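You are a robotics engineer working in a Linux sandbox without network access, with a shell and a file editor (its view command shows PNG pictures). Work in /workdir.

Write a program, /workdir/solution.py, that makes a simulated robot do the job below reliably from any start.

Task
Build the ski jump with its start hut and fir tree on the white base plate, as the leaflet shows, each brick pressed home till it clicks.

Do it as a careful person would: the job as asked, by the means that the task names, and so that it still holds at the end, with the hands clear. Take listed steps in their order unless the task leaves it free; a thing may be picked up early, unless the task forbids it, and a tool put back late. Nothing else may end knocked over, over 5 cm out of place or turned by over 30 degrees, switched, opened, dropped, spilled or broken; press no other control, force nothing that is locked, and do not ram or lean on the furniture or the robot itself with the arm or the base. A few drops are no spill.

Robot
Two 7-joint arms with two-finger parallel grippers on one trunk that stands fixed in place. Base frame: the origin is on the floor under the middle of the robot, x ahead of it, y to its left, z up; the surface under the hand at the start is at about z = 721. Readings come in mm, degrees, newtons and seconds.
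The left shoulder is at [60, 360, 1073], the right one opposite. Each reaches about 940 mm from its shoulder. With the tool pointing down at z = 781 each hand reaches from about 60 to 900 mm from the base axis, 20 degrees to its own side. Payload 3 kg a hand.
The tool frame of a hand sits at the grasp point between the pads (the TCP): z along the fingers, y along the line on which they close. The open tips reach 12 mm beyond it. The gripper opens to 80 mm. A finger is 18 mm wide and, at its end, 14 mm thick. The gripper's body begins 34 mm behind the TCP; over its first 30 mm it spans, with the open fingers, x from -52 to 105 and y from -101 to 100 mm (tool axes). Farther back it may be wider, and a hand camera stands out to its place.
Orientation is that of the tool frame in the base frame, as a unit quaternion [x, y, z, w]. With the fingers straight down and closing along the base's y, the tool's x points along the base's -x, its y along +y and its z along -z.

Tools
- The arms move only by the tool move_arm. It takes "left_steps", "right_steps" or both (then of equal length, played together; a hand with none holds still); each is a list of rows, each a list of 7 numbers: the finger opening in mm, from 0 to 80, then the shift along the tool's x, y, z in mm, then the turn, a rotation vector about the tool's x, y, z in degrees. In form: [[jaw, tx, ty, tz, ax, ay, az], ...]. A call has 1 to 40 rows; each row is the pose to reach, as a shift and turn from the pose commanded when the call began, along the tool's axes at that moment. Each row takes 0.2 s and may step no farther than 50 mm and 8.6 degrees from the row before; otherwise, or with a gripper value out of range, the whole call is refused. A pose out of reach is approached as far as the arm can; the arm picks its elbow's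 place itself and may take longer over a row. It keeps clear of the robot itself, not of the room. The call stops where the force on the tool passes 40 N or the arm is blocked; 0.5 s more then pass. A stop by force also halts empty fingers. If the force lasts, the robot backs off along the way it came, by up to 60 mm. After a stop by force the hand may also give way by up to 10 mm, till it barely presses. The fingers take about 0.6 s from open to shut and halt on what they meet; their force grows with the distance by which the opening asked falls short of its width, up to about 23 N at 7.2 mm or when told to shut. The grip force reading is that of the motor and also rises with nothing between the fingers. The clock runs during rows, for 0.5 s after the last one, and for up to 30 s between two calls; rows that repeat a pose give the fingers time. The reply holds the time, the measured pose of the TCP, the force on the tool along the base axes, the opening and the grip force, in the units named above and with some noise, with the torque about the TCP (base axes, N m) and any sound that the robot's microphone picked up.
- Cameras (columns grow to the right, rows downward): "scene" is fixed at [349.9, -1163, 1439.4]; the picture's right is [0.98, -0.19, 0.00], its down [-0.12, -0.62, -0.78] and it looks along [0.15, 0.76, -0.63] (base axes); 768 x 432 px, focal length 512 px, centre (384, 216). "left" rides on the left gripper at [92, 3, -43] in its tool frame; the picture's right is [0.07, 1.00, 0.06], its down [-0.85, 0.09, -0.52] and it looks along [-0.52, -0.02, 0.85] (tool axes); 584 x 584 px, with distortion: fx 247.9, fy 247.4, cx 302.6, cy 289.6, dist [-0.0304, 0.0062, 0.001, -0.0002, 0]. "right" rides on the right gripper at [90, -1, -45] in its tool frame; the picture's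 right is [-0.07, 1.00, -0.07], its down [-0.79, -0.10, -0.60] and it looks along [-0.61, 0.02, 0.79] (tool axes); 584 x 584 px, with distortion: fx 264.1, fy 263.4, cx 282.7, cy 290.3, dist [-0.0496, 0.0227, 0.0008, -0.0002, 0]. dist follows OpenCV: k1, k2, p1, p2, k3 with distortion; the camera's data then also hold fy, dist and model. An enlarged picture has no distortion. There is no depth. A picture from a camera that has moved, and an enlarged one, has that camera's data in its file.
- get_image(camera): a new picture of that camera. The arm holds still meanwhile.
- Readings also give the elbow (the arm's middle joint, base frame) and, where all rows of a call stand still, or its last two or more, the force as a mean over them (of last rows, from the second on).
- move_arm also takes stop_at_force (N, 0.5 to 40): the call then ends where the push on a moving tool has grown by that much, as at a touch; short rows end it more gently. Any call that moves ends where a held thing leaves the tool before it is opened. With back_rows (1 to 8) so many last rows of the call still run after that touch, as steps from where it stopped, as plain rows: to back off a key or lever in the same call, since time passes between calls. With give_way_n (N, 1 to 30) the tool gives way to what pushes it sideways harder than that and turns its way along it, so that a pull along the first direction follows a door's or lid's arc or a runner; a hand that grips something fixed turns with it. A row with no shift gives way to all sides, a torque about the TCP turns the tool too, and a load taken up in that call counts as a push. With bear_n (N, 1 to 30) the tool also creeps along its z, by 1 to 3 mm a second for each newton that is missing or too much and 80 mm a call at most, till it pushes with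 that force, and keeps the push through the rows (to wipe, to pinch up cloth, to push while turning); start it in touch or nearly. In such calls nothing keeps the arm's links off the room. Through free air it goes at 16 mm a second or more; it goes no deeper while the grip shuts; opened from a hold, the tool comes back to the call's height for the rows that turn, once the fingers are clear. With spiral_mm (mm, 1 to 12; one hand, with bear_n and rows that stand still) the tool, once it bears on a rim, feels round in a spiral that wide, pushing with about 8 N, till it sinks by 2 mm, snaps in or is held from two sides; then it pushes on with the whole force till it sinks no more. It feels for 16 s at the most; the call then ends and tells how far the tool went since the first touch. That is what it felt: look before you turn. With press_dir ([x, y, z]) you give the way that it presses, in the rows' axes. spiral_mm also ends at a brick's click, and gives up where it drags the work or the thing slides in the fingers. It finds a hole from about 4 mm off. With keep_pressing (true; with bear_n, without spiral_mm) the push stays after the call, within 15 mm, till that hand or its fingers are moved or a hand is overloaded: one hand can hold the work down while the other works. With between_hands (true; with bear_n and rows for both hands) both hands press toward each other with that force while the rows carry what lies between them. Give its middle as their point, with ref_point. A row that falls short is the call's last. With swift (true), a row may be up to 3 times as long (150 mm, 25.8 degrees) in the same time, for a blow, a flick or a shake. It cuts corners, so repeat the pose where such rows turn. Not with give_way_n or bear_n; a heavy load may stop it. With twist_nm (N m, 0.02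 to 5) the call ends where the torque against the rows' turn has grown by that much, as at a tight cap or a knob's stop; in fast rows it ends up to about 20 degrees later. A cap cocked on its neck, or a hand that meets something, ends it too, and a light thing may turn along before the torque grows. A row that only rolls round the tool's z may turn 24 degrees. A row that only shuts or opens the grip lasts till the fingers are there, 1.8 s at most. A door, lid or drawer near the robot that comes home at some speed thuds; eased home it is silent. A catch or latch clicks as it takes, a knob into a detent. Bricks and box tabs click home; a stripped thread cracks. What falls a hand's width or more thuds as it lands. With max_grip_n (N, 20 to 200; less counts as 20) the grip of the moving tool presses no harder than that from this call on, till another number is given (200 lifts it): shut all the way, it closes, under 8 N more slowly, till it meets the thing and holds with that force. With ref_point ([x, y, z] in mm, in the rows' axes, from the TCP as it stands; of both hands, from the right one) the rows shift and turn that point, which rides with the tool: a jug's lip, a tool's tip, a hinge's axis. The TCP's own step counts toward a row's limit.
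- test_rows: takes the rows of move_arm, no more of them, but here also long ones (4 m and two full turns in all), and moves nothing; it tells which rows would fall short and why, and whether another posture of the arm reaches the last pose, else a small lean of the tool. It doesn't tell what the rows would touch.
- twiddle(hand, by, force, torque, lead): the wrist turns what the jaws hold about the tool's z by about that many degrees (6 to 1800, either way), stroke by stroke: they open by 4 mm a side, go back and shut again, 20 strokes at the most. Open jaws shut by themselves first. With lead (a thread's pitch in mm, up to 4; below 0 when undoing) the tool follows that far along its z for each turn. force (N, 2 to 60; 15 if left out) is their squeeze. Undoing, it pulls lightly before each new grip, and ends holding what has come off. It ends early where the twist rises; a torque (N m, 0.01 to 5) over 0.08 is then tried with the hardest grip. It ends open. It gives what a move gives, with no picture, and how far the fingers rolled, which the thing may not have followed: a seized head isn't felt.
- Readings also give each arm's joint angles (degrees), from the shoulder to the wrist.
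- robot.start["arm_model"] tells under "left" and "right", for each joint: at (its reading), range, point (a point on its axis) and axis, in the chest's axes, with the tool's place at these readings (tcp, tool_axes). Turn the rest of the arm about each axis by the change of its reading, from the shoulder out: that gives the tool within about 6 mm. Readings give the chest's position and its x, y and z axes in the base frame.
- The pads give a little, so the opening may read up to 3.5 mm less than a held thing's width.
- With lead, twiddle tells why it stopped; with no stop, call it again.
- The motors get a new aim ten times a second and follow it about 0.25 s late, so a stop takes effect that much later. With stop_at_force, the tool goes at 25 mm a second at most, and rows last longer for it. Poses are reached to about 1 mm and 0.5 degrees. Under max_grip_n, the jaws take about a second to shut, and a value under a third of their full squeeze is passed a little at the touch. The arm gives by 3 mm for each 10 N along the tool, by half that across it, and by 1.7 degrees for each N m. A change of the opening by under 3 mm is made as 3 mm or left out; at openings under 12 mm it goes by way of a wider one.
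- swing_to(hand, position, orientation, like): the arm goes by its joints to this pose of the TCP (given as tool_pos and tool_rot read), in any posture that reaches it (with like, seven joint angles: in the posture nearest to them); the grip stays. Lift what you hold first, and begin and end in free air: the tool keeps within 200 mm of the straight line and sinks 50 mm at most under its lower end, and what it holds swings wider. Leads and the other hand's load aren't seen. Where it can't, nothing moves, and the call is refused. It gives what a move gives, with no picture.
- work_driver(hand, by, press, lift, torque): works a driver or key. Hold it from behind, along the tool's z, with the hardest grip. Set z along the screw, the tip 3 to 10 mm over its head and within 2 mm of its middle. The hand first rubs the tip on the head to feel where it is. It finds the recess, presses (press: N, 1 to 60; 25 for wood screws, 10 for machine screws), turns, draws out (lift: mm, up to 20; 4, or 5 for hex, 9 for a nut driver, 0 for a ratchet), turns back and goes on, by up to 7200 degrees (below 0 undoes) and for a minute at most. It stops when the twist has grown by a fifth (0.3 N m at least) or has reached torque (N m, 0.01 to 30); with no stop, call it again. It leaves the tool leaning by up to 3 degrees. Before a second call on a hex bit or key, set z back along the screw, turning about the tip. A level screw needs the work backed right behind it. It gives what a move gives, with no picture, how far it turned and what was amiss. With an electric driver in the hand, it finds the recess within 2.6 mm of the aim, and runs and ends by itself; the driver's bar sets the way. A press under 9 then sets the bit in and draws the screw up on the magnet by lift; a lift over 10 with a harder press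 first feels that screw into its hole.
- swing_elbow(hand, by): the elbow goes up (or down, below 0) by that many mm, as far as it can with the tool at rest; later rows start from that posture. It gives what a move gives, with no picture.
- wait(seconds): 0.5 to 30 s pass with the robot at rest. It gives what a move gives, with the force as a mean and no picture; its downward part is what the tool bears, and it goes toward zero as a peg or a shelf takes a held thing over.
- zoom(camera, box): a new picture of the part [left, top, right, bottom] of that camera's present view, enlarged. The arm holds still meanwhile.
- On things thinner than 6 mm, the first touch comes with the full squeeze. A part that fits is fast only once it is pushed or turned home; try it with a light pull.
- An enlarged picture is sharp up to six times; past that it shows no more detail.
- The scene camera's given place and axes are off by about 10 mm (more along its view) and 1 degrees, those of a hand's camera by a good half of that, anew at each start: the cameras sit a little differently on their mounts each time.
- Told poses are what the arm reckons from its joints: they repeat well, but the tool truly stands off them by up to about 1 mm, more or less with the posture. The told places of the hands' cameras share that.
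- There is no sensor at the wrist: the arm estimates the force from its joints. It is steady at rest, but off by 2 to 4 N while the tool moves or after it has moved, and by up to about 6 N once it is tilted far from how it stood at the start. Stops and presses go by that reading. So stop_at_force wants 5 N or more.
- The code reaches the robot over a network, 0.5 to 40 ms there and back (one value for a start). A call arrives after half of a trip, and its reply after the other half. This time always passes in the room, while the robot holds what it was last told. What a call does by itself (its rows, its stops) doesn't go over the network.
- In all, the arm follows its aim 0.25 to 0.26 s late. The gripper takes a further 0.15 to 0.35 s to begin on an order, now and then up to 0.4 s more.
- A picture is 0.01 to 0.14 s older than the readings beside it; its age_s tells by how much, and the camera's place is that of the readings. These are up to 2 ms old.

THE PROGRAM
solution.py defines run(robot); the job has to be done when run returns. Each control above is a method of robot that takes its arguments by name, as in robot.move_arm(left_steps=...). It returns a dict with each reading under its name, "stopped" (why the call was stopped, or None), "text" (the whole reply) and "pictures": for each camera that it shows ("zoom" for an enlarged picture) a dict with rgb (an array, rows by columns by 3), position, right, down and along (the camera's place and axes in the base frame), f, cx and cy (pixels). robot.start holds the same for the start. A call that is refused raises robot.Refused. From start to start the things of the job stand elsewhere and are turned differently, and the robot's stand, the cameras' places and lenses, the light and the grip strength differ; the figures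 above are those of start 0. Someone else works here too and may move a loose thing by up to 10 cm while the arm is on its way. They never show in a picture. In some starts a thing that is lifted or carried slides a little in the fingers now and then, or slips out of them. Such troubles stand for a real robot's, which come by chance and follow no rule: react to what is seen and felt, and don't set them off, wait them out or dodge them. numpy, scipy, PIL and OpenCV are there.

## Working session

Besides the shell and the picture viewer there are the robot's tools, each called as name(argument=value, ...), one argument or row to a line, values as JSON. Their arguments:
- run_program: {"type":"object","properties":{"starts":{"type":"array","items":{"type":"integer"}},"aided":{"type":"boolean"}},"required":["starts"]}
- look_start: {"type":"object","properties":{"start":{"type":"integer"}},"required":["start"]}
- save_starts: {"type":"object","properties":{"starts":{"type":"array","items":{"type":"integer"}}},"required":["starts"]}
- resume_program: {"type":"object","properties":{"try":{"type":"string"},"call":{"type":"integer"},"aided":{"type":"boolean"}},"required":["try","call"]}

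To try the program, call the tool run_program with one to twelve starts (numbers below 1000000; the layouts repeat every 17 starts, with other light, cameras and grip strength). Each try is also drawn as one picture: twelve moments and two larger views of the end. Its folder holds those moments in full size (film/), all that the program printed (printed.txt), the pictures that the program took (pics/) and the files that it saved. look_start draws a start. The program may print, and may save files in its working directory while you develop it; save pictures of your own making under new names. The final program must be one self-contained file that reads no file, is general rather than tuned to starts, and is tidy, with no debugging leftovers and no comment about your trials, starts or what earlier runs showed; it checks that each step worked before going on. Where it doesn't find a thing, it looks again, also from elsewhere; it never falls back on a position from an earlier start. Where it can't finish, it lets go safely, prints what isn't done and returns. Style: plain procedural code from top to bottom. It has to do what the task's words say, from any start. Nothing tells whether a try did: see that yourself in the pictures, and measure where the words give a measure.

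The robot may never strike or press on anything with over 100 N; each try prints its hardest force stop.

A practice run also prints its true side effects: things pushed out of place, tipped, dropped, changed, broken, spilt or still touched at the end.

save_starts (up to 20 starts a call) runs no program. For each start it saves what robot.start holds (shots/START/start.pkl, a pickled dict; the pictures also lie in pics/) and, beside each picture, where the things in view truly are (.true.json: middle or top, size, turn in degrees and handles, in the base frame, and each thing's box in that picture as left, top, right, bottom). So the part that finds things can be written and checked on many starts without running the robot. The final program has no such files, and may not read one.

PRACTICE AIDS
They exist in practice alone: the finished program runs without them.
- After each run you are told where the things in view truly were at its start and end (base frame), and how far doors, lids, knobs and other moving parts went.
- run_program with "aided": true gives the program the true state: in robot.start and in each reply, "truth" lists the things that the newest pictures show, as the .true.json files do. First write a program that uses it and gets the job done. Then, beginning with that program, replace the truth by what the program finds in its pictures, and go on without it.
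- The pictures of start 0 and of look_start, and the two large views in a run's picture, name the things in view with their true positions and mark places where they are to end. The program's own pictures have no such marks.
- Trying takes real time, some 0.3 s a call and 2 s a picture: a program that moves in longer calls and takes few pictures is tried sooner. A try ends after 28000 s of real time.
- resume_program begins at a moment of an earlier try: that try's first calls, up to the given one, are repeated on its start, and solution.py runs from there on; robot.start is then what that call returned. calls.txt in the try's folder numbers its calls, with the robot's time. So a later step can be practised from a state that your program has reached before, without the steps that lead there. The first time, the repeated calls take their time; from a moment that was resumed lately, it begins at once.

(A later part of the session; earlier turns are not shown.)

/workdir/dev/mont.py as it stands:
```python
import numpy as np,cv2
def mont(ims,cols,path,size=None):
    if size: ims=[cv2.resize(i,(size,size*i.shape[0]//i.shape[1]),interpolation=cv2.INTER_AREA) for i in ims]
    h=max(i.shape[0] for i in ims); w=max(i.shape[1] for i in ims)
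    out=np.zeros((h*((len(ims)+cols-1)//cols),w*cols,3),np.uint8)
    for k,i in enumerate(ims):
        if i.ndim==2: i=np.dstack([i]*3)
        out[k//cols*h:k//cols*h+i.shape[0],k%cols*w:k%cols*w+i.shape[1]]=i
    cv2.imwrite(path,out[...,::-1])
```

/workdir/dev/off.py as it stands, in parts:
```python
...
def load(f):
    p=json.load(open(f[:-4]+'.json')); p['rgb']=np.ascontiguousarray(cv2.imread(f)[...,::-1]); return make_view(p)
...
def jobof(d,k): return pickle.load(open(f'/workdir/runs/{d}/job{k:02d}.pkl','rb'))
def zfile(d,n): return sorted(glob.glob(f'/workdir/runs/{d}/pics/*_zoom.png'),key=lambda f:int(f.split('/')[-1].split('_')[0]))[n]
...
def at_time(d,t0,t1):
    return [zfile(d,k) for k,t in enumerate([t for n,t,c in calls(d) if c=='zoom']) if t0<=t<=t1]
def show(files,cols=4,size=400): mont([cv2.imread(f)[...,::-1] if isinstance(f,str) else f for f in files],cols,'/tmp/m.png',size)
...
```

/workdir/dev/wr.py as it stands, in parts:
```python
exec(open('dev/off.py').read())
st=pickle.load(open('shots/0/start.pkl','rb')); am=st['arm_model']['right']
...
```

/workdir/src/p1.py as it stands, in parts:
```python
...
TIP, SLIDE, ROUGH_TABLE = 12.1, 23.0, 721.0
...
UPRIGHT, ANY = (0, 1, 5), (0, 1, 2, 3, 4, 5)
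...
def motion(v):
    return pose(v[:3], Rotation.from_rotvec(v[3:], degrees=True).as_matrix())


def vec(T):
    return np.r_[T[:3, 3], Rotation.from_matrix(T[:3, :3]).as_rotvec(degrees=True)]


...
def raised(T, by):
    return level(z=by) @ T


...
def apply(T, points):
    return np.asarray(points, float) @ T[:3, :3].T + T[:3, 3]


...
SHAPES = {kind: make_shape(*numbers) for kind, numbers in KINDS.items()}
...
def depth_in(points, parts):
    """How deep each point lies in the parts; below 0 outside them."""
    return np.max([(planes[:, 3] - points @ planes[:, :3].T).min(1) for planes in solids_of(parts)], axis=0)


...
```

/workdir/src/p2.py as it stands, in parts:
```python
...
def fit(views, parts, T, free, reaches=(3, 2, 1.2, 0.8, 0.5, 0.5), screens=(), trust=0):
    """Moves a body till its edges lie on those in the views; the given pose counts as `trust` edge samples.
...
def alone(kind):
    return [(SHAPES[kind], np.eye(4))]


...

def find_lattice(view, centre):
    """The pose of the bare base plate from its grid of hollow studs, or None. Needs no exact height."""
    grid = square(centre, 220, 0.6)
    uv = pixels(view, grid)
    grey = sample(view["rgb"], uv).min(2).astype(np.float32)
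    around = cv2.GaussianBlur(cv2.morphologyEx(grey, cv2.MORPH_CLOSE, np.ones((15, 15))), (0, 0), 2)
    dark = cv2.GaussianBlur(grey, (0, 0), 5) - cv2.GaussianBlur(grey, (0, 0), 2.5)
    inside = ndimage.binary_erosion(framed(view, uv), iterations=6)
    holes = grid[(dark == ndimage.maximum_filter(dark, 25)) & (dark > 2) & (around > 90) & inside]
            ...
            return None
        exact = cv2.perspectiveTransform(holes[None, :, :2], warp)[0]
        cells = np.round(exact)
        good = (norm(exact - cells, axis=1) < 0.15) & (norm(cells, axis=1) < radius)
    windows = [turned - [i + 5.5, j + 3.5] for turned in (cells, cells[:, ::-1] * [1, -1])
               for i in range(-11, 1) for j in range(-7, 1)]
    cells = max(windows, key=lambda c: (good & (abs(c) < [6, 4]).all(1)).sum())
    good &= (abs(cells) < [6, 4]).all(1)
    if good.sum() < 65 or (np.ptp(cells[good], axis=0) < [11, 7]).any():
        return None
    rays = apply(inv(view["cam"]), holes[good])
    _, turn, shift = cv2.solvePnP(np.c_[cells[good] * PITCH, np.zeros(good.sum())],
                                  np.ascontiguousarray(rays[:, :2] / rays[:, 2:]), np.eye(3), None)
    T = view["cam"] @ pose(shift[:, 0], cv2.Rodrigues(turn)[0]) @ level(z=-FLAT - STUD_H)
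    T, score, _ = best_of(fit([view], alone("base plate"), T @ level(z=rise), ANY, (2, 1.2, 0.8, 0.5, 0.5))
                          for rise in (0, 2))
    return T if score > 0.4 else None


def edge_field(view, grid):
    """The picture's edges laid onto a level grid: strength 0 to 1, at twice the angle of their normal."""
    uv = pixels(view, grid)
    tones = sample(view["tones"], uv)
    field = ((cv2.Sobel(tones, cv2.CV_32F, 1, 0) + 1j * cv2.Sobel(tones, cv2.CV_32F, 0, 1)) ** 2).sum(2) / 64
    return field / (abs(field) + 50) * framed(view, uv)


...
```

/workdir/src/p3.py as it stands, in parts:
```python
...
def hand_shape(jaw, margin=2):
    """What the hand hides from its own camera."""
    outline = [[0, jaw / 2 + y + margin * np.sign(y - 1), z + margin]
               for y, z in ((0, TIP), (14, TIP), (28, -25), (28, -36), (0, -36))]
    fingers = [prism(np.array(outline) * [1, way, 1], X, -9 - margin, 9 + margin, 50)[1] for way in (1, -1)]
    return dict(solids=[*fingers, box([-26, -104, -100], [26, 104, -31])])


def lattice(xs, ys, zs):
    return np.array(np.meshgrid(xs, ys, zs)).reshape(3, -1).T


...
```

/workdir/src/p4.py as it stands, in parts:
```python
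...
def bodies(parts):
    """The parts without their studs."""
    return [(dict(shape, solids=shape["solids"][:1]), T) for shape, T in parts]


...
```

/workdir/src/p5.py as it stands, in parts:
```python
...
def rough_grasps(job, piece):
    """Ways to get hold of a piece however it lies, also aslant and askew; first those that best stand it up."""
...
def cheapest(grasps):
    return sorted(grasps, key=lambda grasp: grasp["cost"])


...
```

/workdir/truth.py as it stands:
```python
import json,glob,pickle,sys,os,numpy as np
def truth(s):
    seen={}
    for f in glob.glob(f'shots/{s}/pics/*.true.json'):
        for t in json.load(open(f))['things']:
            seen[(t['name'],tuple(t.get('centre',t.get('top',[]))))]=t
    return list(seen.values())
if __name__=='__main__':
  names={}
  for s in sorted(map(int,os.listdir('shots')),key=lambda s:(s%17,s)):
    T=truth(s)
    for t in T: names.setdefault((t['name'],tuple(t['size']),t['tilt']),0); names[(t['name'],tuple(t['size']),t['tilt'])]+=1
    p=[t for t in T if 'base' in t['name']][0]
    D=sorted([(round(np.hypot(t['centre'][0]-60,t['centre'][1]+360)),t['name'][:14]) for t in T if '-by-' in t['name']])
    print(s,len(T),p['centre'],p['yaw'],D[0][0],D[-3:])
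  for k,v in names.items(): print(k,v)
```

View /tmp/m.png

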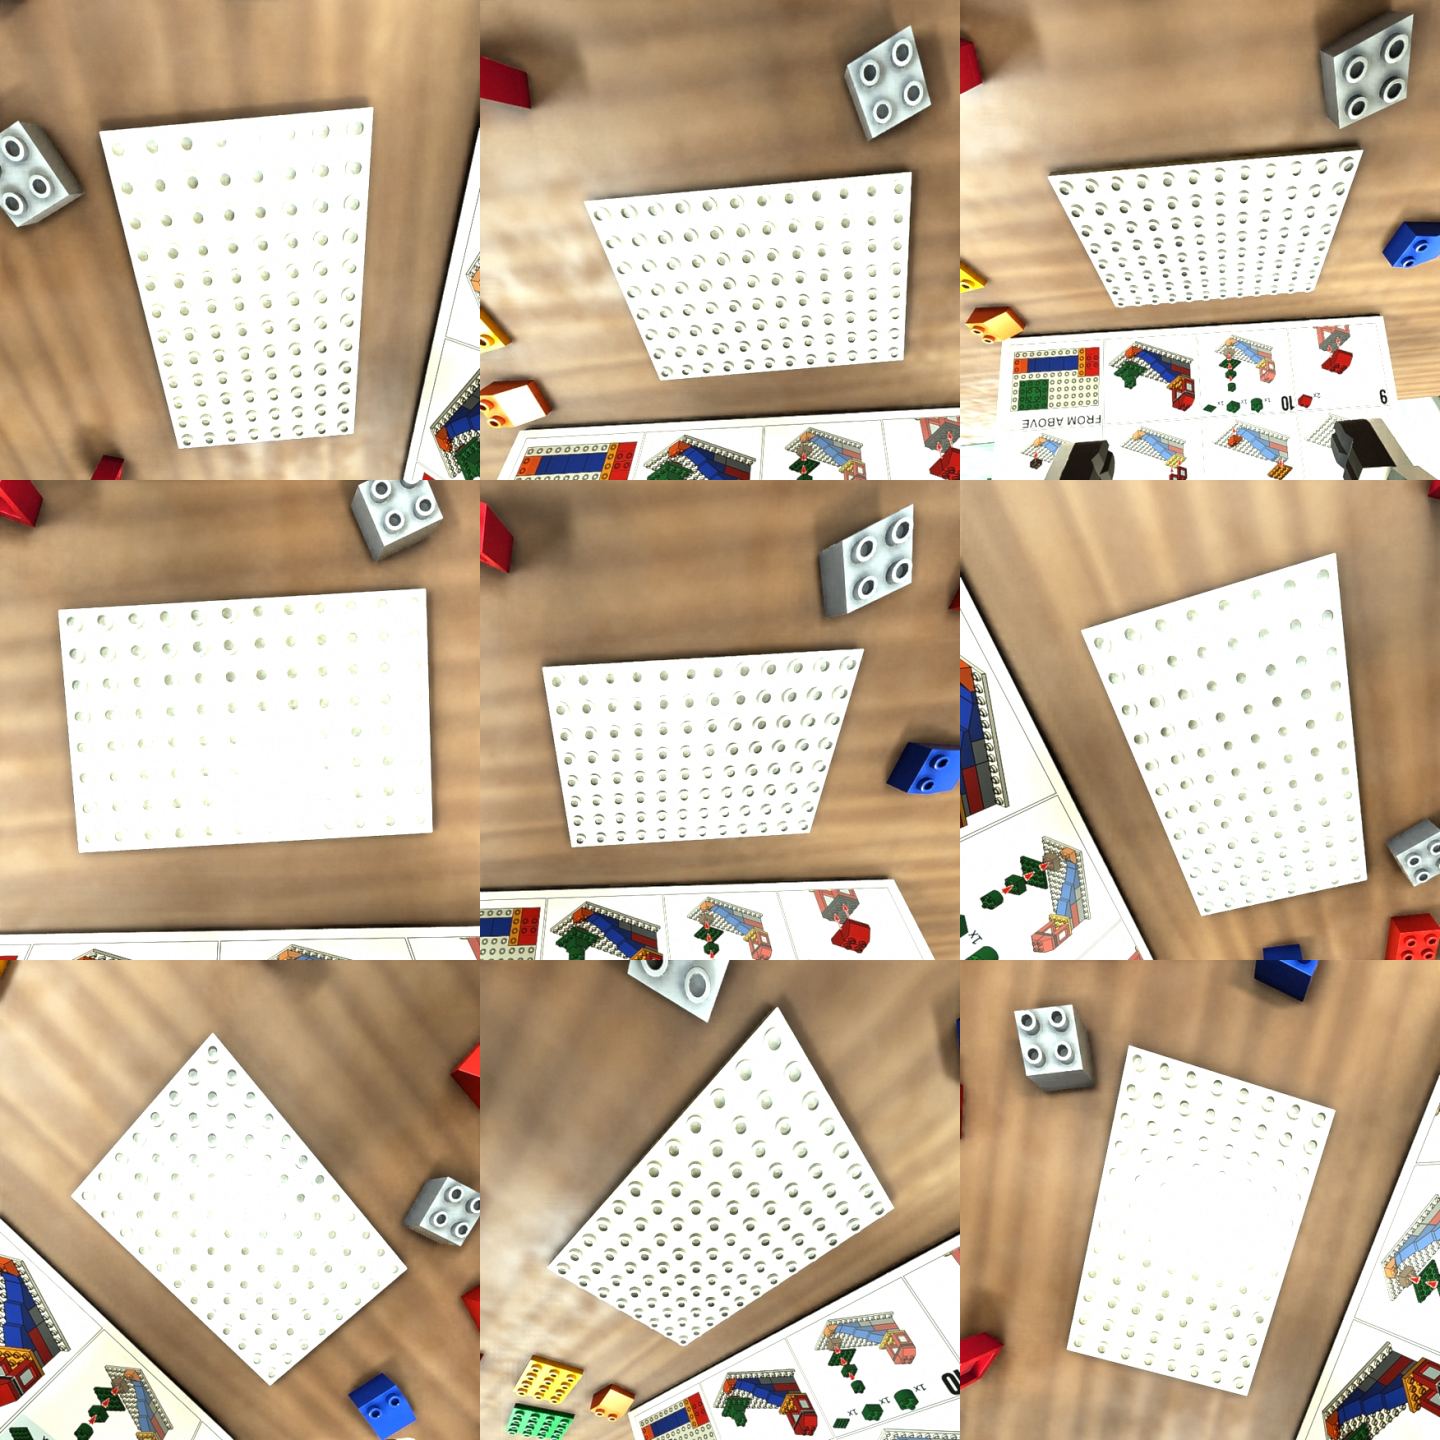

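```bash
cd /workdir && cat > /tmp/a.py <<'E'
exec(open('dev/off.py').read())
src=open('src/p2.py').read()
s=src[src.index('def find_lattice'):src.index('def edge_field')]
s=s.replace('    if good.sum() < 65 or','    print("links",len(links),"good",good.sum(),np.ptp(cells[good],axis=0),end=" ")\n    if good.sum() < 20 or').replace('return T if score > 0.4 else None','print("score",round(score,2),end=" "); return T')
exec(s)
for k in range(3,12):
    v=load(zfile('041_start149',k))
    T=find_lattice(v,np.array([609,-373,725.]))
    print(None if T is None else vec(T), (v['rgb'].min(2)>=250).mean().round(2))
E
python /tmp/a.py; for d in runs/039* runs/040* runs/041*; do echo $(basename $d) calNone $(grep -c '^cal None' $d/printed.txt) cal $(grep -c '^cal \[' $d/printed.txt) $(grep '  model \[' $d/printed.txt | sed 's/.*\] //' | awk '{print $1}' | sort -n | awk '{a[NR]=$1} END{print a[1],a[2],a[3],a[int(NR/2)]}') $(grep felt $d/printed.txt | cut -c1-16); done
```

```text
links 183 good 86 [11.  7.] score 0.53 [ 611.64 -378.22  714.67   -0.37    0.81  116.66] 0.3
links 252 good 95 [11.  7.] score 0.59 [ 614.46 -370.18  714.62   -0.07   -0.89  116.52] 0.25
links 292 good 96 [11.  7.] score 0.47 [ 615.52 -370.38  716.93    0.55   -0.79  116.77] 0.3
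links 118 good 58 [10.  6.] None 0.39
links 268 good 93 [11.  7.] score 0.6 [ 614.57 -370.42  715.1    -0.13   -0.79  116.53] 0.26
links 149 good 68 [10.  6.] None 0.36
links 146 good 67 [10.  7.] None 0.25
links 288 good 93 [11.  7.] score 0.6 [ 614.8  -374.6   715.4     0.17   -0.4   116.66] 0.3
links 140 good 59 [11.  6.] None 0.3
039_start120 calNone 0 cal 7 0.54 0.58 0.72 0.8
039_start121 calNone 0 cal 7 0.48 0.49 0.51 0.71
039_start122 calNone 0 cal 7 0.55 0.55 0.65 0.77
039_start123 calNone 0 cal 7 0.57 0.6 0.66 0.82
039_start124 calNone 0 cal 6 0.57 0.63 0.68 0.85
039_start125 calNone 1 cal 6 0.48 0.5 0.59 0.73
039_start126 calNone 0 cal 6 0.52 0.53 0.6 0.77
039_start127 calNone 0 cal 6 0.55 0.61 0.64 0.83
039_start128 calNone 0 cal 6 0.55 0.59 0.69 0.81
039_start129 calNone 0 cal 6 0.52 0.54 0.67 0.77
039_start130 calNone 0 cal 6 0.55 0.6 0.76 0.85
039_start132 calNone 0 cal 6 0.48 0.49 0.49 0.66
040_start122 calNone 0 cal 7 0.5 0.53 0.58 0.77
040_start131 calNone 1 cal 6 0.46 0.46 0.48 0.65
040_start133 calNone 0 cal 6 0.54 0.58 0.66 0.82
040_start134 calNone 0 cal 7 0.48 0.5 0.53 0.65
040_start135 calNone 0 cal 6 0.52 0.55 0.67 0.78
040_start136 calNone 0 cal 6 0.59 0.6 0.7 0.8
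040_start137 calNone 0 cal 6 0.54 0.6 0.67 0.84
040_start138 calNone 0 cal 6 0.53 0.55 0.58 0.76
040_start139 calNone 0 cal 6 0.53 0.56 0.64 0.77
040_start140 calNone 0 cal 6 0.28 0.55 0.59 0.81
040_start141 calNone 0 cal 6 0.56 0.61 0.69 0.89
040_start142 calNone 0 cal 6 0.51 0.55 0.66 0.81
041_start141 calNone 0 cal 6 0.55 0.6 0.78 0.86 CHECK felt 1.221
041_start143 calNone 0 cal 6 0.56 0.58 0.59 0.8 CHECK felt 0.864
041_start144 calNone 0 cal 8 0.47 0.5 0.55 0.74 CHECK felt 0.552
041_start145 calNone 0 cal 6 0.53 0.6 0.74 0.83 CHECK felt 0.849
041_start146 calNone 0 cal 7 0.5 0.51 0.56 0.71 CHECK felt 0.077
041_start147 calNone 0 cal 6 0.58 0.62 0.81 0.87 CHECK felt 0.739
041_start148 calNone 1 cal 7 0.48 0.48 0.49 0.69 CHECK felt 1.312
041_start149 calNone 14 cal 13
```

save_starts(
  starts=[149,201,202,203,204,205,206,207,208,209,210,211,212,213,214,215,216,217,218,219],
)

```text
shots/149: start.pkl, pics/000_scene.true.json, pics/000_right.true.json, pics/000_left.true.json
shots/201: start.pkl, pics/000_scene.true.json, pics/000_right.true.json, pics/000_left.true.json
shots/202: start.pkl, pics/000_scene.true.json, pics/000_right.true.json, pics/000_left.true.json
shots/203: start.pkl, pics/000_scene.true.json, pics/000_right.true.json, pics/000_left.true.json
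shots/204: start.pkl, pics/000_scene.true.json, pics/000_right.true.json, pics/000_left.true.json
shots/205: start.pkl, pics/000_scene.true.json, pics/000_right.true.json, pics/000_left.true.json
shots/206: start.pkl, pics/000_scene.true.json, pics/000_right.true.json, pics/000_left.true.json
shots/207: start.pkl, pics/000_scene.true.json, pics/000_right.true.json, pics/000_left.true.json
shots/208: start.pkl, pics/000_scene.true.json, pics/000_right.true.json, pics/000_left.true.json
shots/209: start.pkl, pics/000_scene.true.json, pics/000_right.true.json, pics/000_left.true.json
shots/210: start.pkl, pics/000_scene.true.json, pics/000_right.true.json, pics/000_left.true.json
shots/211: start.pkl, pics/000_scene.true.json, pics/000_right.true.json, pics/000_left.true.json
shots/212: start.pkl, pics/000_scene.true.json, pics/000_right.true.json, pics/000_left.true.json
shots/213: start.pkl, pics/000_scene.true.json, pics/000_right.true.json, pics/000_left.true.json
shots/214: start.pkl, pics/000_scene.true.json, pics/000_right.true.json, pics/000_left.true.json
shots/215: start.pkl, pics/000_scene.true.json, pics/000_right.true.json, pics/000_left.true.json
shots/216: start.pkl, pics/000_scene.true.json, pics/000_right.true.json, pics/000_left.true.json
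shots/217: start.pkl, pics/000_scene.true.json, pics/000_right.true.json, pics/000_left.true.json
shots/218: start.pkl, pics/000_scene.true.json, pics/000_right.true.json, pics/000_left.true.json
shots/219: start.pkl, pics/000_scene.true.json, pics/000_right.true.json, pics/000_left.true.json
```

```bash
cd /workdir; dev/lg 041_start148 6 | head -70
```

```text
STEP ('blue', 'tile', 9.5, 2, 0, 90) 257.3
 take tile [387.49 -88.11 716.31 0. 0. 156.11] twist 71 cost -0.18 jaw 29 up [ 0. 0. -1.]
 seen [-0.71 -0.24 0.06 0. 0. -0.11] 0.71 25 5
 down [-0.19 0.43 -0.18 -0.16 -0.2 -0.34] [-0.7 -1.9 1.8]
 shut 14.6 44.9 [-0.5 -2.2 2. ]
 put down [ 512.61 -102.18 716.31 -0. -0. -150. ] up 1.0 [ 0. 0. -1.]
 free [ 0.01 -0.14 0.04 -0.27 0.97 -1.16] 0.75
 in hand [ 0.1 0.12 0.01 0. 0.13 -0.06] 0.66 1
 unload [-0.7 -1.5 -0.3]
 take tile [ 512.61 -102.18 716.31 -0. -0. -150. ] twist 46 cost 2.39 jaw 46 up [ 0. 0. -1.]
 seen [ 1.18 -0.41 -0.03 0. 0. 0.02] 0.79 36 15
 down [ 0.08 0.49 -0.13 -0.2 0.11 0.02] [ 0.4 -2.2 0.4]
 shut 30.8 45.3 [ 0.3 -2.3 0.4]
 model [ 0.23 -0.08 0.28 -0.13 -0.09 0.04] 0.75 182 833
 free [-0.15 0.74 -0.55 1.05 1.28 2.43] 0.84
 in hand [-0.15 -0.08 -0.15 0.15 -0.07 0.05] 0.8 1
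 slack -1.0 side 0 twist 112 [-14.3, 43.3, 14.4, 105.3, -17.9, 33.7, -145.7]
 steer [ 0.2 0.05 5.67 -0.22 0.01 -0.09] [-0.4 -1.6 -0.7]
 dab [ 0.1 0.05 2.87 -0.22 0.01 -0.09] [-2. -2.1 4.2] aim [-0.1 -0.02]
 press -6.6 [ 0.1 -0.15 0.37 0.09 -0.17 0.02] [-3.4 -0.7 15. ]
 heard click 
 unload [-0.3 -2.2 -1.6]
 heard pop 
 model [-1.56 -0.04 -0.19 -0.02 0.07 -0.09] 0.72 246 1080
 seated [ 0.06 0.73 -0.58 1.44 0.08 0.08] 0.91
 PRESS ('blue', '2x3 slope') [ 32.2 -32. 34.61] False 1 302.0
 model [ 0.16 -0. 0.27 -0.08 0.07 -0.03] 0.77 155 853
 press -13.8 [ 0.1 -0.25 -0.57 0.2 -0.16 -0.02] [-3.6 0.6 25.5]
 PRESS ('blue', '2x3 slope') [ 8. -32. 51.69] False 1 314.7
 model [-0.52 -0.2 0.18 -0.02 0.06 -0.1 ] 0.74 167 1073
 press -6.6 [ 0.19 -0.02 -1.53 0.11 -0.02 0.08] [-2.7 -0.2 10.6]
 model [-0.33 -0.18 -0.31 -0.14 -0.21 0.02] 0.75 227 1281
 seated [ 0.04 0.19 -0.48 0.52 0.48 0.3 ] 0.95
 PRESS ('blue', '2x3 slope') [ 0.2 -32. 53.81] False 1 326.4
 model [ 0.14 0.09 0.34 -0. 0.02 -0.03] 0.76 172 1111
 press -13.8 [-0.01 0.33 -0.58 0.09 -0.14 0.08] [-5.8 -0.3 27.4]
 PRESS ('blue', '2x3 slope') [-24. -32. 61.] False 1 339.2
 model [-0.32 0.03 -0.12 -0.02 -0.02 -0.04] 0.76 174 1186
 press -13.8 [ 0.15 0.29 -0.75 -0. -0.58 0.12] [-3.7 -0.1 27.1]
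 PRESS ('grey', '2x2 brick') [-80. -32. 80.2] False 1 351.9
 model [-0.17 -0.16 0.22 0.04 -0.04 -0.05] 0.74 193 1194
 press -13.8 [-0.21 0.63 -0.87 -0.09 -0.45 0.18] [-3.2 -1. 29. ]
 PRESS ('blue', '2x3 slope') [ 32.2 -32. 34.61] False 1 365.5
 model [ 0.13 0.19 -0.23 -0.03 0.08 0.02] 0.77 159 856
 press -13.8 [ 0. 0.39 -0.45 0.07 -0.25 0.16] [-4.6 0.5 26.2]
 PRESS ('blue', '2x3 slope') [ 8. -32. 51.69] False 1 378.6
 model [-0.66 -0.69 0.08 0.02 0.06 -0.11] 0.74 171 1074
 press -13.8 [ 0.1 0.25 -1.41 0.09 -0.14 0.38] [-4.8 -1. 25.4]
 PRESS ('red', '2x4 brick') [-64. -32. 80.2] False 1 391.9
 model [-0.57 -0.05 0.4 0.04 -0.14 -0.18] 0.72 197 1256
 press -13.8 [-0.17 0.36 -1.22 -0.05 -0.22 -0.14] [-4.5 -0.3 26.6]
 PRESS ('grey', '2x2 brick') [-16. -32. 61.] False 1 405.4
 model [-0.03 -0.28 -0.51 0.01 -0.06 0.15] 0.76 170 1222
 press -13.8 [-0.35 0.05 -0.61 -0.05 -0.22 -0.29] [-5.4 -1.9 29.4]
 model [-0.28 -0.27 -0.11 -0.08 -0.13 -0.04] 0.75 209 1357
 seated [ 0.07 -0.14 -0.2 -1.4 -0.64 -0.11] 0.97
CHECK click due
```

```bash
cd /workdir && dev/lg 041_start144 8 | head -70; dev/lg 041_start144 18; grep calibrated runs/041_start144/printed.txt; dev/lg 041_start141 0 | head -20
```

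```text
STEP ('yellow', '3x4 plate', 1.5, 2, 9, 90) 390.9
 swung [6.7, 8.2, -7.1, 104.8, 0.9, 67.0, -45.5]
 take 3x4 plate [ 925.65 -404.85 728.77 0. 0. 20.55] twist 159 cost 2.35 jaw 61 up [ 0.57 0. -0.82]
 seen [ 0.09 -0.65 -0.49 0. 0. 0.04] 0.88 211 62
 down [ 0.17 -1.95 0.36 0.06 -0.11 -0.03] [-1.4 0.1 -0.8]
 shut 46.6 40.9 [-1.1 0.3 -0.8]
 put down [ 767.41 -542.3 728.77 0. 0. -0. ] up 1.0 [ 0.57 0. -0.82]
 in hand [-0.45 0.04 -0.01 -0.23 -0.26 0.29] 0.87 1
 unload [-0.2 0.1 2.3]
 take 3x4 plate [ 767.41 -542.3 728.77 0. 0. -0. ] twist 59 cost 1.76 jaw 78 up [ 0. 0. -1.]
 seen [ 0.2 2.14 -0.39 0. 0. 0.64] 0.85 199 63
 down [-1.56 0.39 0.98 0.08 -0.08 -0.17] [-1.2 0.1 -0.8]
 down [-1.66 0.49 0.88 0.08 -0.08 -0.17] [-1.2 0.1 -0.8] again
 shut 62.5 41.2 [-1.2 -0.1 -1.3]
 model [-0.2 0.08 0.43 0.08 0.02 0.04] 0.82 168 794
 in hand [-0.02 -0.1 0.03 -0.11 -0.01 -0.01] 0.83 1
 slack 42.6 side -180 twist -123 [48.1, 36.6, -37.9, 114.2, 34.7, 40.6, 55.2]
 steer [-0.93 1.03 6.39 0.04 -0.12 0.4 ] [-1.6 -0.6 -0.7]
 dab [-0.13 0.63 3.89 -0.02 -0.21 -0.17] [-0.6 -0.7 5.4] aim [ 0.46 -0.51]
 in hand [ 0. 0.09 0.07 -0.03 0.05 -0.08] 0.84 1
 dab [-0.03 0.63 3.79 -0.08 0.11 -0.17] [-3.5 0.2 6.5] aim [ 0.53 -0.83]
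 in hand [-0.01 -0.01 -0.01 -0.11 0.01 -0.04] 0.85 1
 dab [ 0.07 0.43 3.79 -0.12 0.27 -0.17] [-2.9 0. 6.7] aim [ 0.54 -1.14]
 model [-0.21 -0.19 -0.32 0.06 0.03 0. ] 0.81 161 790
 in hand [ 0. -0.09 -0.04 -0.08 -0.06 0.1 ] 0.84 1
 slack 42.6 side -180 twist -123 [47.5, 36.6, -37.3, 113.9, 34.0, 40.9, 55.6]
 steer [-0.82 0.65 5.91 0.29 0.02 -0.03] [-1.4 1.4 -0.2]
 dab [ 0.08 1.05 4.11 0.03 0.06 -0.03] [-3.4 1.8 6.8] aim [ 0.41 -0.33]
 in hand [-0.01 0.06 0.05 -0.14 0. 0.01] 0.85 1
 dab [ 0.08 0.15 4.01 0.03 0.06 -0.03] [-3.5 1.2 7.1] aim [ 0.37 -0.85]
 in hand [ 0.01 -0.01 0.01 -0.11 -0.01 0.05] 0.84 1
 dab [-0.12 0.45 4.01 0.03 0.06 -0.03] [-2.8 -0.3 7.2] aim [ 0.34 -0.93]
 model [ 0.05 0.18 -0.03 0.07 0.05 -0.04] 0.82 158 786
 in hand [-0.01 -0.07 -0.02 -0.02 0.01 -0.03] 0.83 1
 slack 42.5 side -180 twist -123 [48.0, 36.8, -37.9, 114.0, 35.1, 41.1, 55.1]
 steer [-1.16 1.16 5.86 0.01 -0.07 0.03] [0.1 1.1 0.7]
 dab [ 0.24 0.46 4.26 -0.24 -0.04 -0.12] [-2. 1.1 7.6] aim [ 0.58 -0.58]
 in hand [ 0.01 0.06 0.01 -0.03 0.02 -0.07] 0.84 1
 dab [-0.06 0.36 4.36 0.24 0.06 -0.12] [-2.7 1.1 7.1] aim [ 0.46 -0.81]
 in hand [ 0. -0.02 0.01 -0.06 -0. 0.02] 0.84 1
 dab [0.24 0.26 4.36 0.14 0.12 0.04] [-2.8 0.8 7.5] aim [ 0.49 -0.98]
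 model [-3.16 0.17 -0.05 0.11 0.01 0.4 ] 0.83 154 770
 in hand [ 0.01 -0.05 -0.01 -0.03 -0. 0.03] 0.83 1
 slack 42.4 side -180 twist -123 [47.3, 36.5, -37.2, 113.9, 34.7, 41.1, 55.0]
 steer [-0.82 0.72 5.81 0.04 0.13 -0.13] [-0.1 -0.7 -0.7]
 dab [-0.62 0.72 3.71 0.11 0.23 0.03] [-1.2 -1.1 4.3] aim [ 0.41 -0.36]
 in hand [-0.03 0.06 -0.01 -0.01 0.05 -0.14] 0.84 1
 dab [ 0.48 0.62 3.41 0.2 0.17 -0.13] [-1.7 -1.3 3.9] aim [ 0.72 -0.72]
 press -1.0 [ 0.84 0.77 3.1 0.21 0.05 -0.27] [-2.4 -1. 9.6]
 unload [-0.1 -0.7 0.3]
 model [-0.16 0.42 -0.1 0.11 0.03 -0.25] 0.55 208 1390
 seated [ 0.15 -0.11 2.82 0.4 -0.24 0.11] 0.88
 PRESS ('yellow', '3x4 plate') [-72. -32. 86.6] False 1 478.9
 model [ 0.09 -0.08 0.15 0.09 0.05 0.02] 0.59 220 1133
 press -4.8 [-0.68 1.33 2.89 0.07 -0.32 0.12] [-1.4 -0.1 15.2]
 heard click 
 press -6.6 [-0.78 1.23 0.19 0.07 -0.32 0.12] [-0.3 0.2 13.8]
 model [-0.02 -0.03 -0.01 0.09 -0.01 -0.03] 0.74 371 1361
 seated [ 0.03 -0.15 -0.1 0.01 -0.21 0.11] 0.86
STEP ('green', 'round brick', 9, 6, 7, 0) 813.2
 take round brick [ 857.04 -607.26 728.77 0. 0. 18.2 ] twist -9 cost 1.01 jaw 46 up [-0.45 0. -0.89]
 seen [ 0.21 0.14 -0.13 0. 0. -0.7 ] 0.65 34 5
 down [ 0.52 2.44 1.26 -0.4 0.02 0.09] [-1.2 0.1 0. ]
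 down [-0.32 2.16 0.12 -0.4 0.02 0.09] [-1.3 0.1 -0.4] again
 shut 30.7 41.3 [-1.2 0.2 -0.4]
 put down [ 776.29 -547.81 728.77 0. 0. -0. ] up 1.0 [-0.45 0. -0.89]
 in hand [ 1.47 -0.16 -19.41 -0.22 1.16 0.21] 0.61 11
 put down [ 778.38 -532.97 728.77 0. 0. 0.21] up 1.0 [-0.47 0. -0.88]
 in hand [ -2.05 -1.8 -15.1 -0.04 4. -0.54] 0.5 11
 put down [ 779.81 -534.84 728.77 0. 0. -0.35] up 1.0 [-0.53 0. -0.85]
 in hand [-0.68 1.57 4.2 1.7 2.61 1.04] 0.68 6
 unload [-0.7 1.1 -0.1]
 take round brick [ 779.81 -534.84 728.77 0. 0. -0.35] twist 58 cost 1.07 jaw 46 up [ 0. 0. -1.]
 gone round brick [ 779.81 -534.84]
 refound [ 0.51 0.75 0. 0. 0. -0.11] 0.74
search [ 783.98 -527.97 728.77]
 fallen [ 825. -538. 744.] [-1. 0.02 -0. ] 0.6 28
 take round brick [ 834.77 -537.76 744.46 88.78 -54.93 -89.52] twist -33 cost 1.28 jaw 46 up [-0.45 0. -0.89]
 seen [-0.02 -0.15 -0.42 0. 0.05 -0.08] 0.53 20 -2
 down [ 0.54 2.38 0.41 -0.22 0.09 0.11] [-0.5 1.5 -0.8]
 down [ 0.49 2.38 0.32 -0.22 0.09 0.11] [-0.4 1.5 -0.7] again
 shut 30.7 40.9 [-0.4 1.5 -0.8]
 put down [ 774.24 -548.42 728.77 0. 0. 2.88] up 0.99 [ 0.81 0. -0.59]
 in hand [ 0.03 0.37 0.38 -0.36 -0.39 2.54] 0.89 1
 unload [0.9 0.4 0.1]
 take round brick [ 774.24 -548.42 728.77 0. 0. 2.88] twist 63 cost 1.07 jaw 46 up [ 0. 0. -1.]
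 seen [ 0.5 0.75 -0.23 0. 0. -0.52] 0.7 46 -4
 down [-1.87 0.73 0.54 0. -0.16 -0.08] [-1.9 0.6 -0.2]
 shut 30.3 41.0 [-1.9 0.6 -0.2]
 model [-0.6 -0.49 0.01 0.09 -0.25 0.04] 0.76 535 1312
 in hand [-0.87 -0.07 -0.27 -0.1 -0.33 -0.08] 0.79 1
 slack 23.4 side 0 twist 66 [-7.0, 43.6, 12.5, 92.2, -11.4, 45.3, -103.7]
 steer [-1.12 2.04 5.4 0.26 0.15 -0.21] [-1.2 0.7 -0.9]
 dab [-0.32 1.04 3.5 0.26 0.15 0.21] [-2.9 0.5 2.8] aim [ 0.56 -1.02]
 press -2.8 [ 0.38 0.94 1.7 0.23 -0.1 0.36] [-1. -0.6 7.9]
 heard click 
 press -4.6 [ 0.28 0.84 -0. 0.23 -0.1 0.21] [-1. -0.8 8.7]
 unload [-1.5 0.8 0. ]
 model [-0.56 -0.31 -0.28 0.05 -0.22 0.3 ] 0.76 574 1527
 seated [ 0.2 0.11 0.1 0.32 -0.03 -0.08] 0.81
The ski jump, the start hut and the fir tree are built.
CHECK clicks 19
calibrated [  -1.32    0.08   20.93   -0.22   -0.05   -0.78  709.32 -298.    728.22  -66.38] [0.97 0.74 1.88 0.35 1.61 0.41 0.28 0.9 ] [0.17 0.11 0.17 0.07 0.06 0.07]
STEP ('grey', '2x4 brick', 2, 2, 0, 0) 76.9
 take 2x4 brick [ 751.25 -776.8 724.46 0. 0. 157.29] twist -37 cost -0.0 jaw 45 up [-0.21 0. -0.98]
 seen [0.03 1.03 0.29 0. 0. 0.07] 0.88 169 72
 down [-0.19 0.39 -0.05 0.01 -0.18 -0.13] [ 1.6 -1.7 0.8]
 shut 30.9 31.3 [ 1.6 -1.7 0.8]
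 put down [ 767.85 -527.21 724.46 0. 0. 90. ] up 1.0 [-0.21 0. -0.98]
 in hand [ 0.29 -0.17 -0.07 -0.04 0.1 -0.09] 0.88 1
 STOP 99.2 stopped in row 14 (right hand): the force on the tool changed by as much as was asked; the commanded pose now
 unload [ 0.1 -1.3 0.8]
 take 2x4 brick [ 767.85 -527.21 724.46 0. 0. 90. ] twist 58 cost 1.49 jaw 46 up [ 0. 0. -1.]
 seen [ 0.77 -0.79 0.1 0. 0. -0.13] 0.9 174 68
 down [-0.14 -0.36 0.26 0.08 -0.08 -0.29] [0.3 0.2 1. ]
 shut 30.9 31.1 [0.3 0.1 1. ]
 model [ 0.76 0.24 -0.09 0.31 0.11 0.03] 0.93 85 476
 in hand [ 0.21 0.1 -0.13 0.06 0.01 -0.17] 0.86 1
 slack 4.1 side -180 twist -100 [8.5, 26.3, -10.3, 134.8, 13.3, 19.7, 45.9]
 steer [ 0.1 0.09 5.58 -0.37 0.12 0.07] [ 1.6 -2.1 0.2]
 dab [ 0.1 0.09 3.38 0.09 -0. -0.09] [-0.3 -1.4 6.9] aim [-0.05 -0.04]
 press -10.0 [ 0.3 0.09 0.18 0.02 -0.36 -0.03] [-4. 0.5 22.1]
 heard click 
```

```bash
cd /workdir && cat > dev/expo.py <<'E'
import glob,cv2,numpy as np,sys
rows=[]
seen=set()
for f in glob.glob('/workdir/shots/*/pics/000_right.png')+glob.glob('/workdir/runs/03[69]*/pics/000_right.png')+glob.glob('/workdir/runs/04*/pics/000_right.png'):
    n=int(f.split('/')[3].split('start')[-1])
    if n in seen: continue
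    seen.add(n)
    im=cv2.imread(f); g=cv2.cvtColor(im,cv2.COLOR_BGR2GRAY).astype(np.float32)
    noise=np.median(abs(cv2.Laplacian(g,cv2.CV_32F)))
    a=np.percentile(np.hypot(cv2.Sobel(g,5,1,0),cv2.Sobel(g,5,0,1)),99.7); gb=cv2.GaussianBlur(g,(0,0),1.5); b=np.percentile(np.hypot(cv2.Sobel(gb,5,1,0),cv2.Sobel(gb,5,0,1)),99.7)
    m=im.reshape(-1,3).mean(0)
    rows.append((n,g.mean(),noise,a/b,m[2]/m[0],m[1]/np.sqrt(m[0]*m[2])))
R=np.array(rows); print(len(R))
for k,name in enumerate(['mean','noise','sharp','r/b','g'],1):
    o=R[np.argsort(R[:,k])]
    print(name,' '.join(f'{int(r[0])}:{r[k]:.2f}' for r in o[:7]),'... med',np.median(R[:,k]).round(2),'...',' '.join(f'{int(r[0])}:{r[k]:.2f}' for r in o[-9:]))
E
python dev/expo.py
```

```text
92
mean 16:93.37 113:99.20 129:99.84 9:101.53 32:106.43 141:107.61 5:108.15 ... med 126.64 ... 201:146.00 134:147.20 203:147.81 207:149.12 121:151.63 127:155.50 11:157.82 131:157.96 149:191.05
noise 69:2.00 33:2.00 11:2.00 9:2.00 22:2.00 31:2.00 20:2.00 ... med 4.0 ... 212:6.00 17:6.00 219:6.00 203:6.00 5:6.00 1:6.00 7:6.00 132:6.00 140:6.00
sharp 21:1.52 205:1.54 134:1.55 105:1.56 131:1.57 132:1.57 10:1.61 ... med 1.92 ... 14:2.23 130:2.25 0:2.25 103:2.28 26:2.29 219:2.33 217:2.35 16:2.46 4:2.46
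r/b 142:1.07 143:1.08 4:1.08 216:1.08 218:1.09 19:1.11 145:1.12 ... med 1.23 ... 105:1.36 132:1.36 209:1.37 127:1.37 5:1.43 0:1.45 102:1.46 21:1.51 32:1.75
g 14:0.91 121:0.91 142:0.93 8:0.94 17:0.95 205:0.95 203:0.96 ... med 1.02 ... 147:1.06 27:1.07 21:1.08 138:1.08 130:1.09 208:1.09 136:1.09 32:1.09 209:1.10
```

```bash
cd /workdir && python - <<'E'
exec(open('dev/off.py').read())
f=at_time('041_start144',813,850); print(f)
show(f[:8],4,400)
E
```

```text
['/workdir/runs/041_start144/pics/706_zoom.png', '/workdir/runs/041_start144/pics/710_zoom.png', '/workdir/runs/041_start144/pics/717_zoom.png', '/workdir/runs/041_start144/pics/718_zoom.png', '/workdir/runs/041_start144/pics/722_zoom.png', '/workdir/runs/041_start144/pics/723_zoom.png', '/workdir/runs/041_start144/pics/727_zoom.png', '/workdir/runs/041_start144/pics/728_zoom.png']
```

View /tmp/m.png

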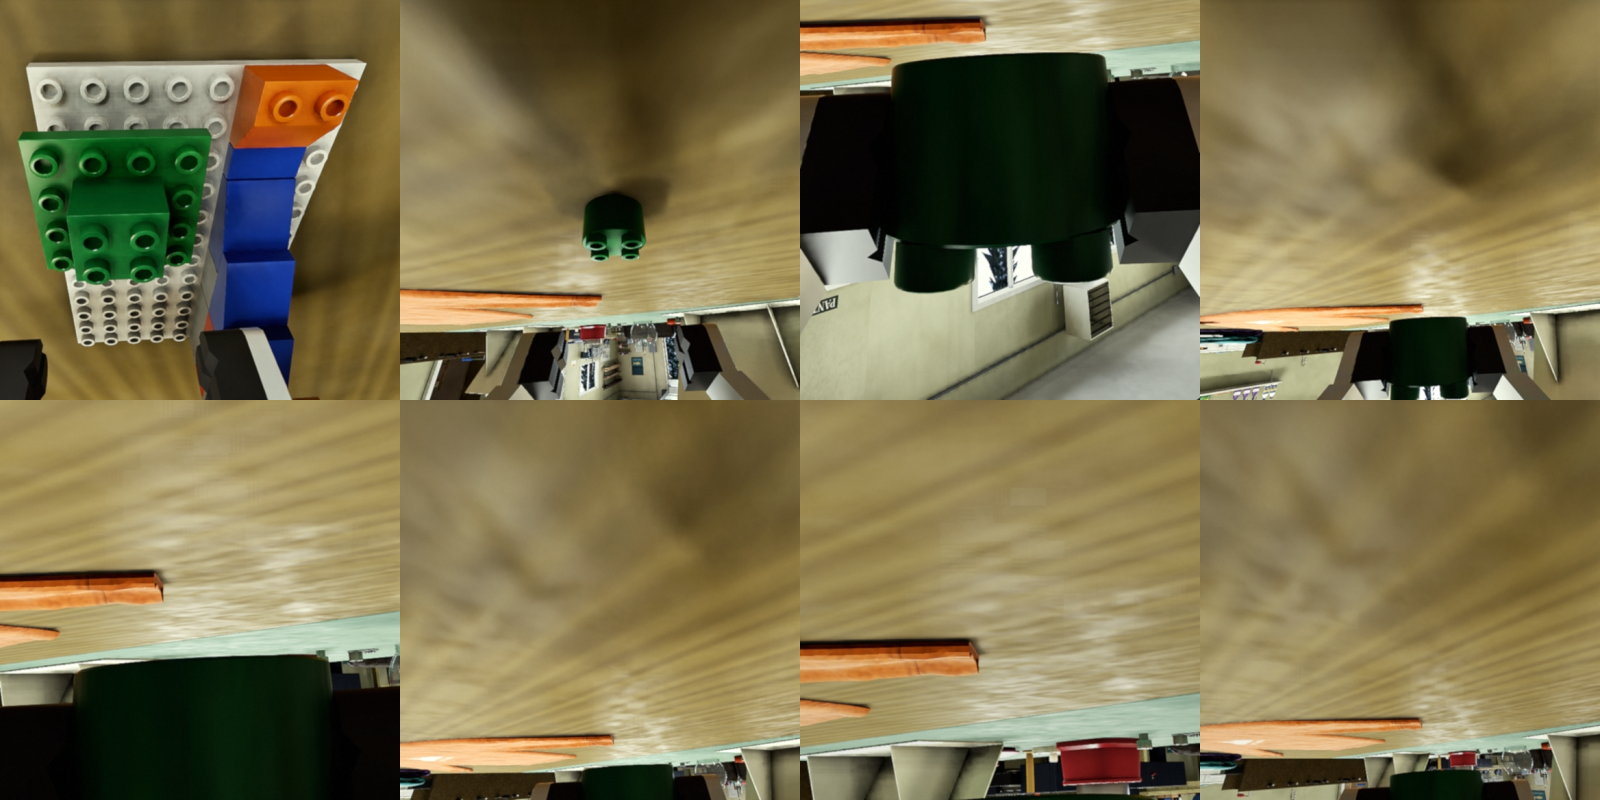

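```bash
cd /workdir && cat > /tmp/a.py <<'E'
exec(open('dev/off.py').read())
job=jobof('041_start144',18)
v=load('/workdir/runs/041_start144/pics/717_zoom.png'); v['tool']=v['told']@inv(job['mount']); v['cam']=v['told']@job['fix']; v['screens']=[(hand_shape(32.7,-.5),v['tool'])]
piece=job['loose'][0]; print(piece['kind'])
gs=[g for g in cheapest(rough_grasps(job,piece)) if abs((piece['T']@g['G'])[2,0]+.45)<.02]
held=gs[0]['held']; print(vec(held))
view=v; last=v['tool']@held; parts=alone('round brick')
guesses = [raised(last, -slide) for slide in (0, 5, 10, 15, 20, -4)]
guesses += [view["tool"] @ motion([x, 0, z, 0, turn, 0]) @ held for x, z, turn in ((5, 0, 0), (-5, 0, 0), (0, 7, 0), (0, 2, 12), (0, 2, -12))]
for guess in guesses:
    T,s,n=fit([view], parts, fit([view], parts, guess, ANY, (3, 2, 1.2, 0.8))[0], ANY, (0.8, 0.5, 0.4))
    pads=lattice([-9,0,9],[0],[-6,0,6,TIP])
    print(vec(inv(last)@T),round(s,2),n,depth_in(apply(v['tool'],pads),bodies([(SHAPES['round brick'],T)])).max().round(1))
E
python /tmp/a.py; grep -h 'in hand' runs/03[69]*/printed.txt runs/04*/printed.txt | awk '$NF>1' | sed 's/  */ /g' | head -60
```

```text
round brick
[   4.22    0.     16.28   -0.   -153.     -0.  ]
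[-1.49  0.1   0.23 -0.25  0.28  0.13] 0.59 54 8.4
[-0.33  0.04 -4.96  1.07  0.94  0.03] 0.33 54 8.6
[-0.19 -0.43 -9.9  -1.55 -0.19 -0.01] 0.22 37 7.7
[  0.08  -0.05 -14.97  -0.02  -0.22  -0.  ] 0.25 31 2.7
[  1.17  -0.14 -19.16  -0.22   1.2    0.08] 0.61 25 -1.4
[ 0.57 -0.11  5.21 -1.44 -4.48  0.02] 0.29 54 8.5
[-12.09  -1.29  -2.2    1.45   2.33  -0.06] 0.54 41 9.3
[-1.34  0.09  0.38 -0.26 -0.37  0.08] 0.57 54 8.5
[ 0.75 -0.28 -5.38  0.48  1.63 -0.01] 0.35 54 8.2
[-1.69  0.16 -0.16 -0.24  1.92  0.06] 0.55 54 8.0
[  1.67  -0.16  -1.12   2.48 -10.59   0.52] 0.44 150 6.9
 in hand [ 0.01 -0.01 -2.79 0.05 -0.93 0.1 ] 0.89 2
 in hand [ -0.46 0.33 -19.34 2.16 0.38 -0.01] 0.59 11
 in hand [-0.18 1.57 -8.87 -3.13 1.06 0.2 ] 0.45 11
 in hand [ 0.42 -4.84 2.56 0.93 -1.69 1.06] 0.51 11
 in hand [-0.16 1.91 -4.4 2.38 1.02 0.78] 0.48 11
 in hand [ 0.33 0.01 -4.13 0.05 -0.49 0.13] 0.88 2
 in hand [-0.09 0.18 -2.97 0.27 2.2 0.62] 0.63 11
 in hand [ 0.34 0.01 -3.64 -0.04 -0.18 -0.09] 0.88 2
 in hand [-0.04 0.25 -0.03 0.29 0.07 0.33] 0.58 11
 in hand [ 0.28 0.77 -0.35 0.54 -0.19 0.31] 0.69 10
 in hand [ 0.86 0.59 -1.09 1.6 -3.62 -3.68] 0.36 11
 in hand [-1.33 -0.09 0.03 -0.06 -0.12 -0.11] 0.68 8
 in hand [-4.7 1.55 -0.15 -0.09 0. -3.07] 0.93 7
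 in hand [ 0.29 0.12 -2.62 -0.08 -0.29 -0.03] 0.89 7
 in hand [ 0.55 0.03 -4.21 -0.15 0.4 0.01] 0.86 2
 in hand [-0.03 -0.06 -2.38 0.13 -0.44 0.08] 0.83 7
 in hand [-0.85 -5.09 -0.97 0.39 1.88 2.2 ] 0.83 7
 in hand [ 0.27 0.02 -3.4 -0.15 -0.2 0.22] 0.88 2
 in hand [ 0.24 0.13 -4.22 0.06 -2.03 0.42] 0.89 2
 in hand [ 0.54 -0.01 -4.25 0.28 -0.7 0.05] 0.78 2
 in hand [ 3.14 0.6 -0.87 0.99 -0.11 1.22] 0.47 11
 in hand [ 0.84 -0.42 -0.78 0.96 -0.24 0.36] 0.7 10
 in hand [ 0.65 0. -4.45 0.13 -0.95 0. ] 0.87 2
 in hand [ 0.08 0.87 -10.5 0.33 0.2 -1.33] 0.81 3
 in hand [-0.62 -0.12 -0.03 -0.06 0.81 -0.4 ] 0.64 11
 in hand [-0.19 0.19 0.06 0.25 0.09 0.52] 0.63 11
 in hand [-0.15 0.57 -0.58 -0.28 0.62 -6.12] 0.6 11
 in hand [-7.92 -0.48 -0.2 0.24 -0.24 2.16] 0.88 9
 in hand [ 1.47 -0.16 -19.41 -0.22 1.16 0.21] 0.61 11
 in hand [ -2.05 -1.8 -15.1 -0.04 4. -0.54] 0.5 11
 in hand [-0.68 1.57 4.2 1.7 2.61 1.04] 0.68 6
```

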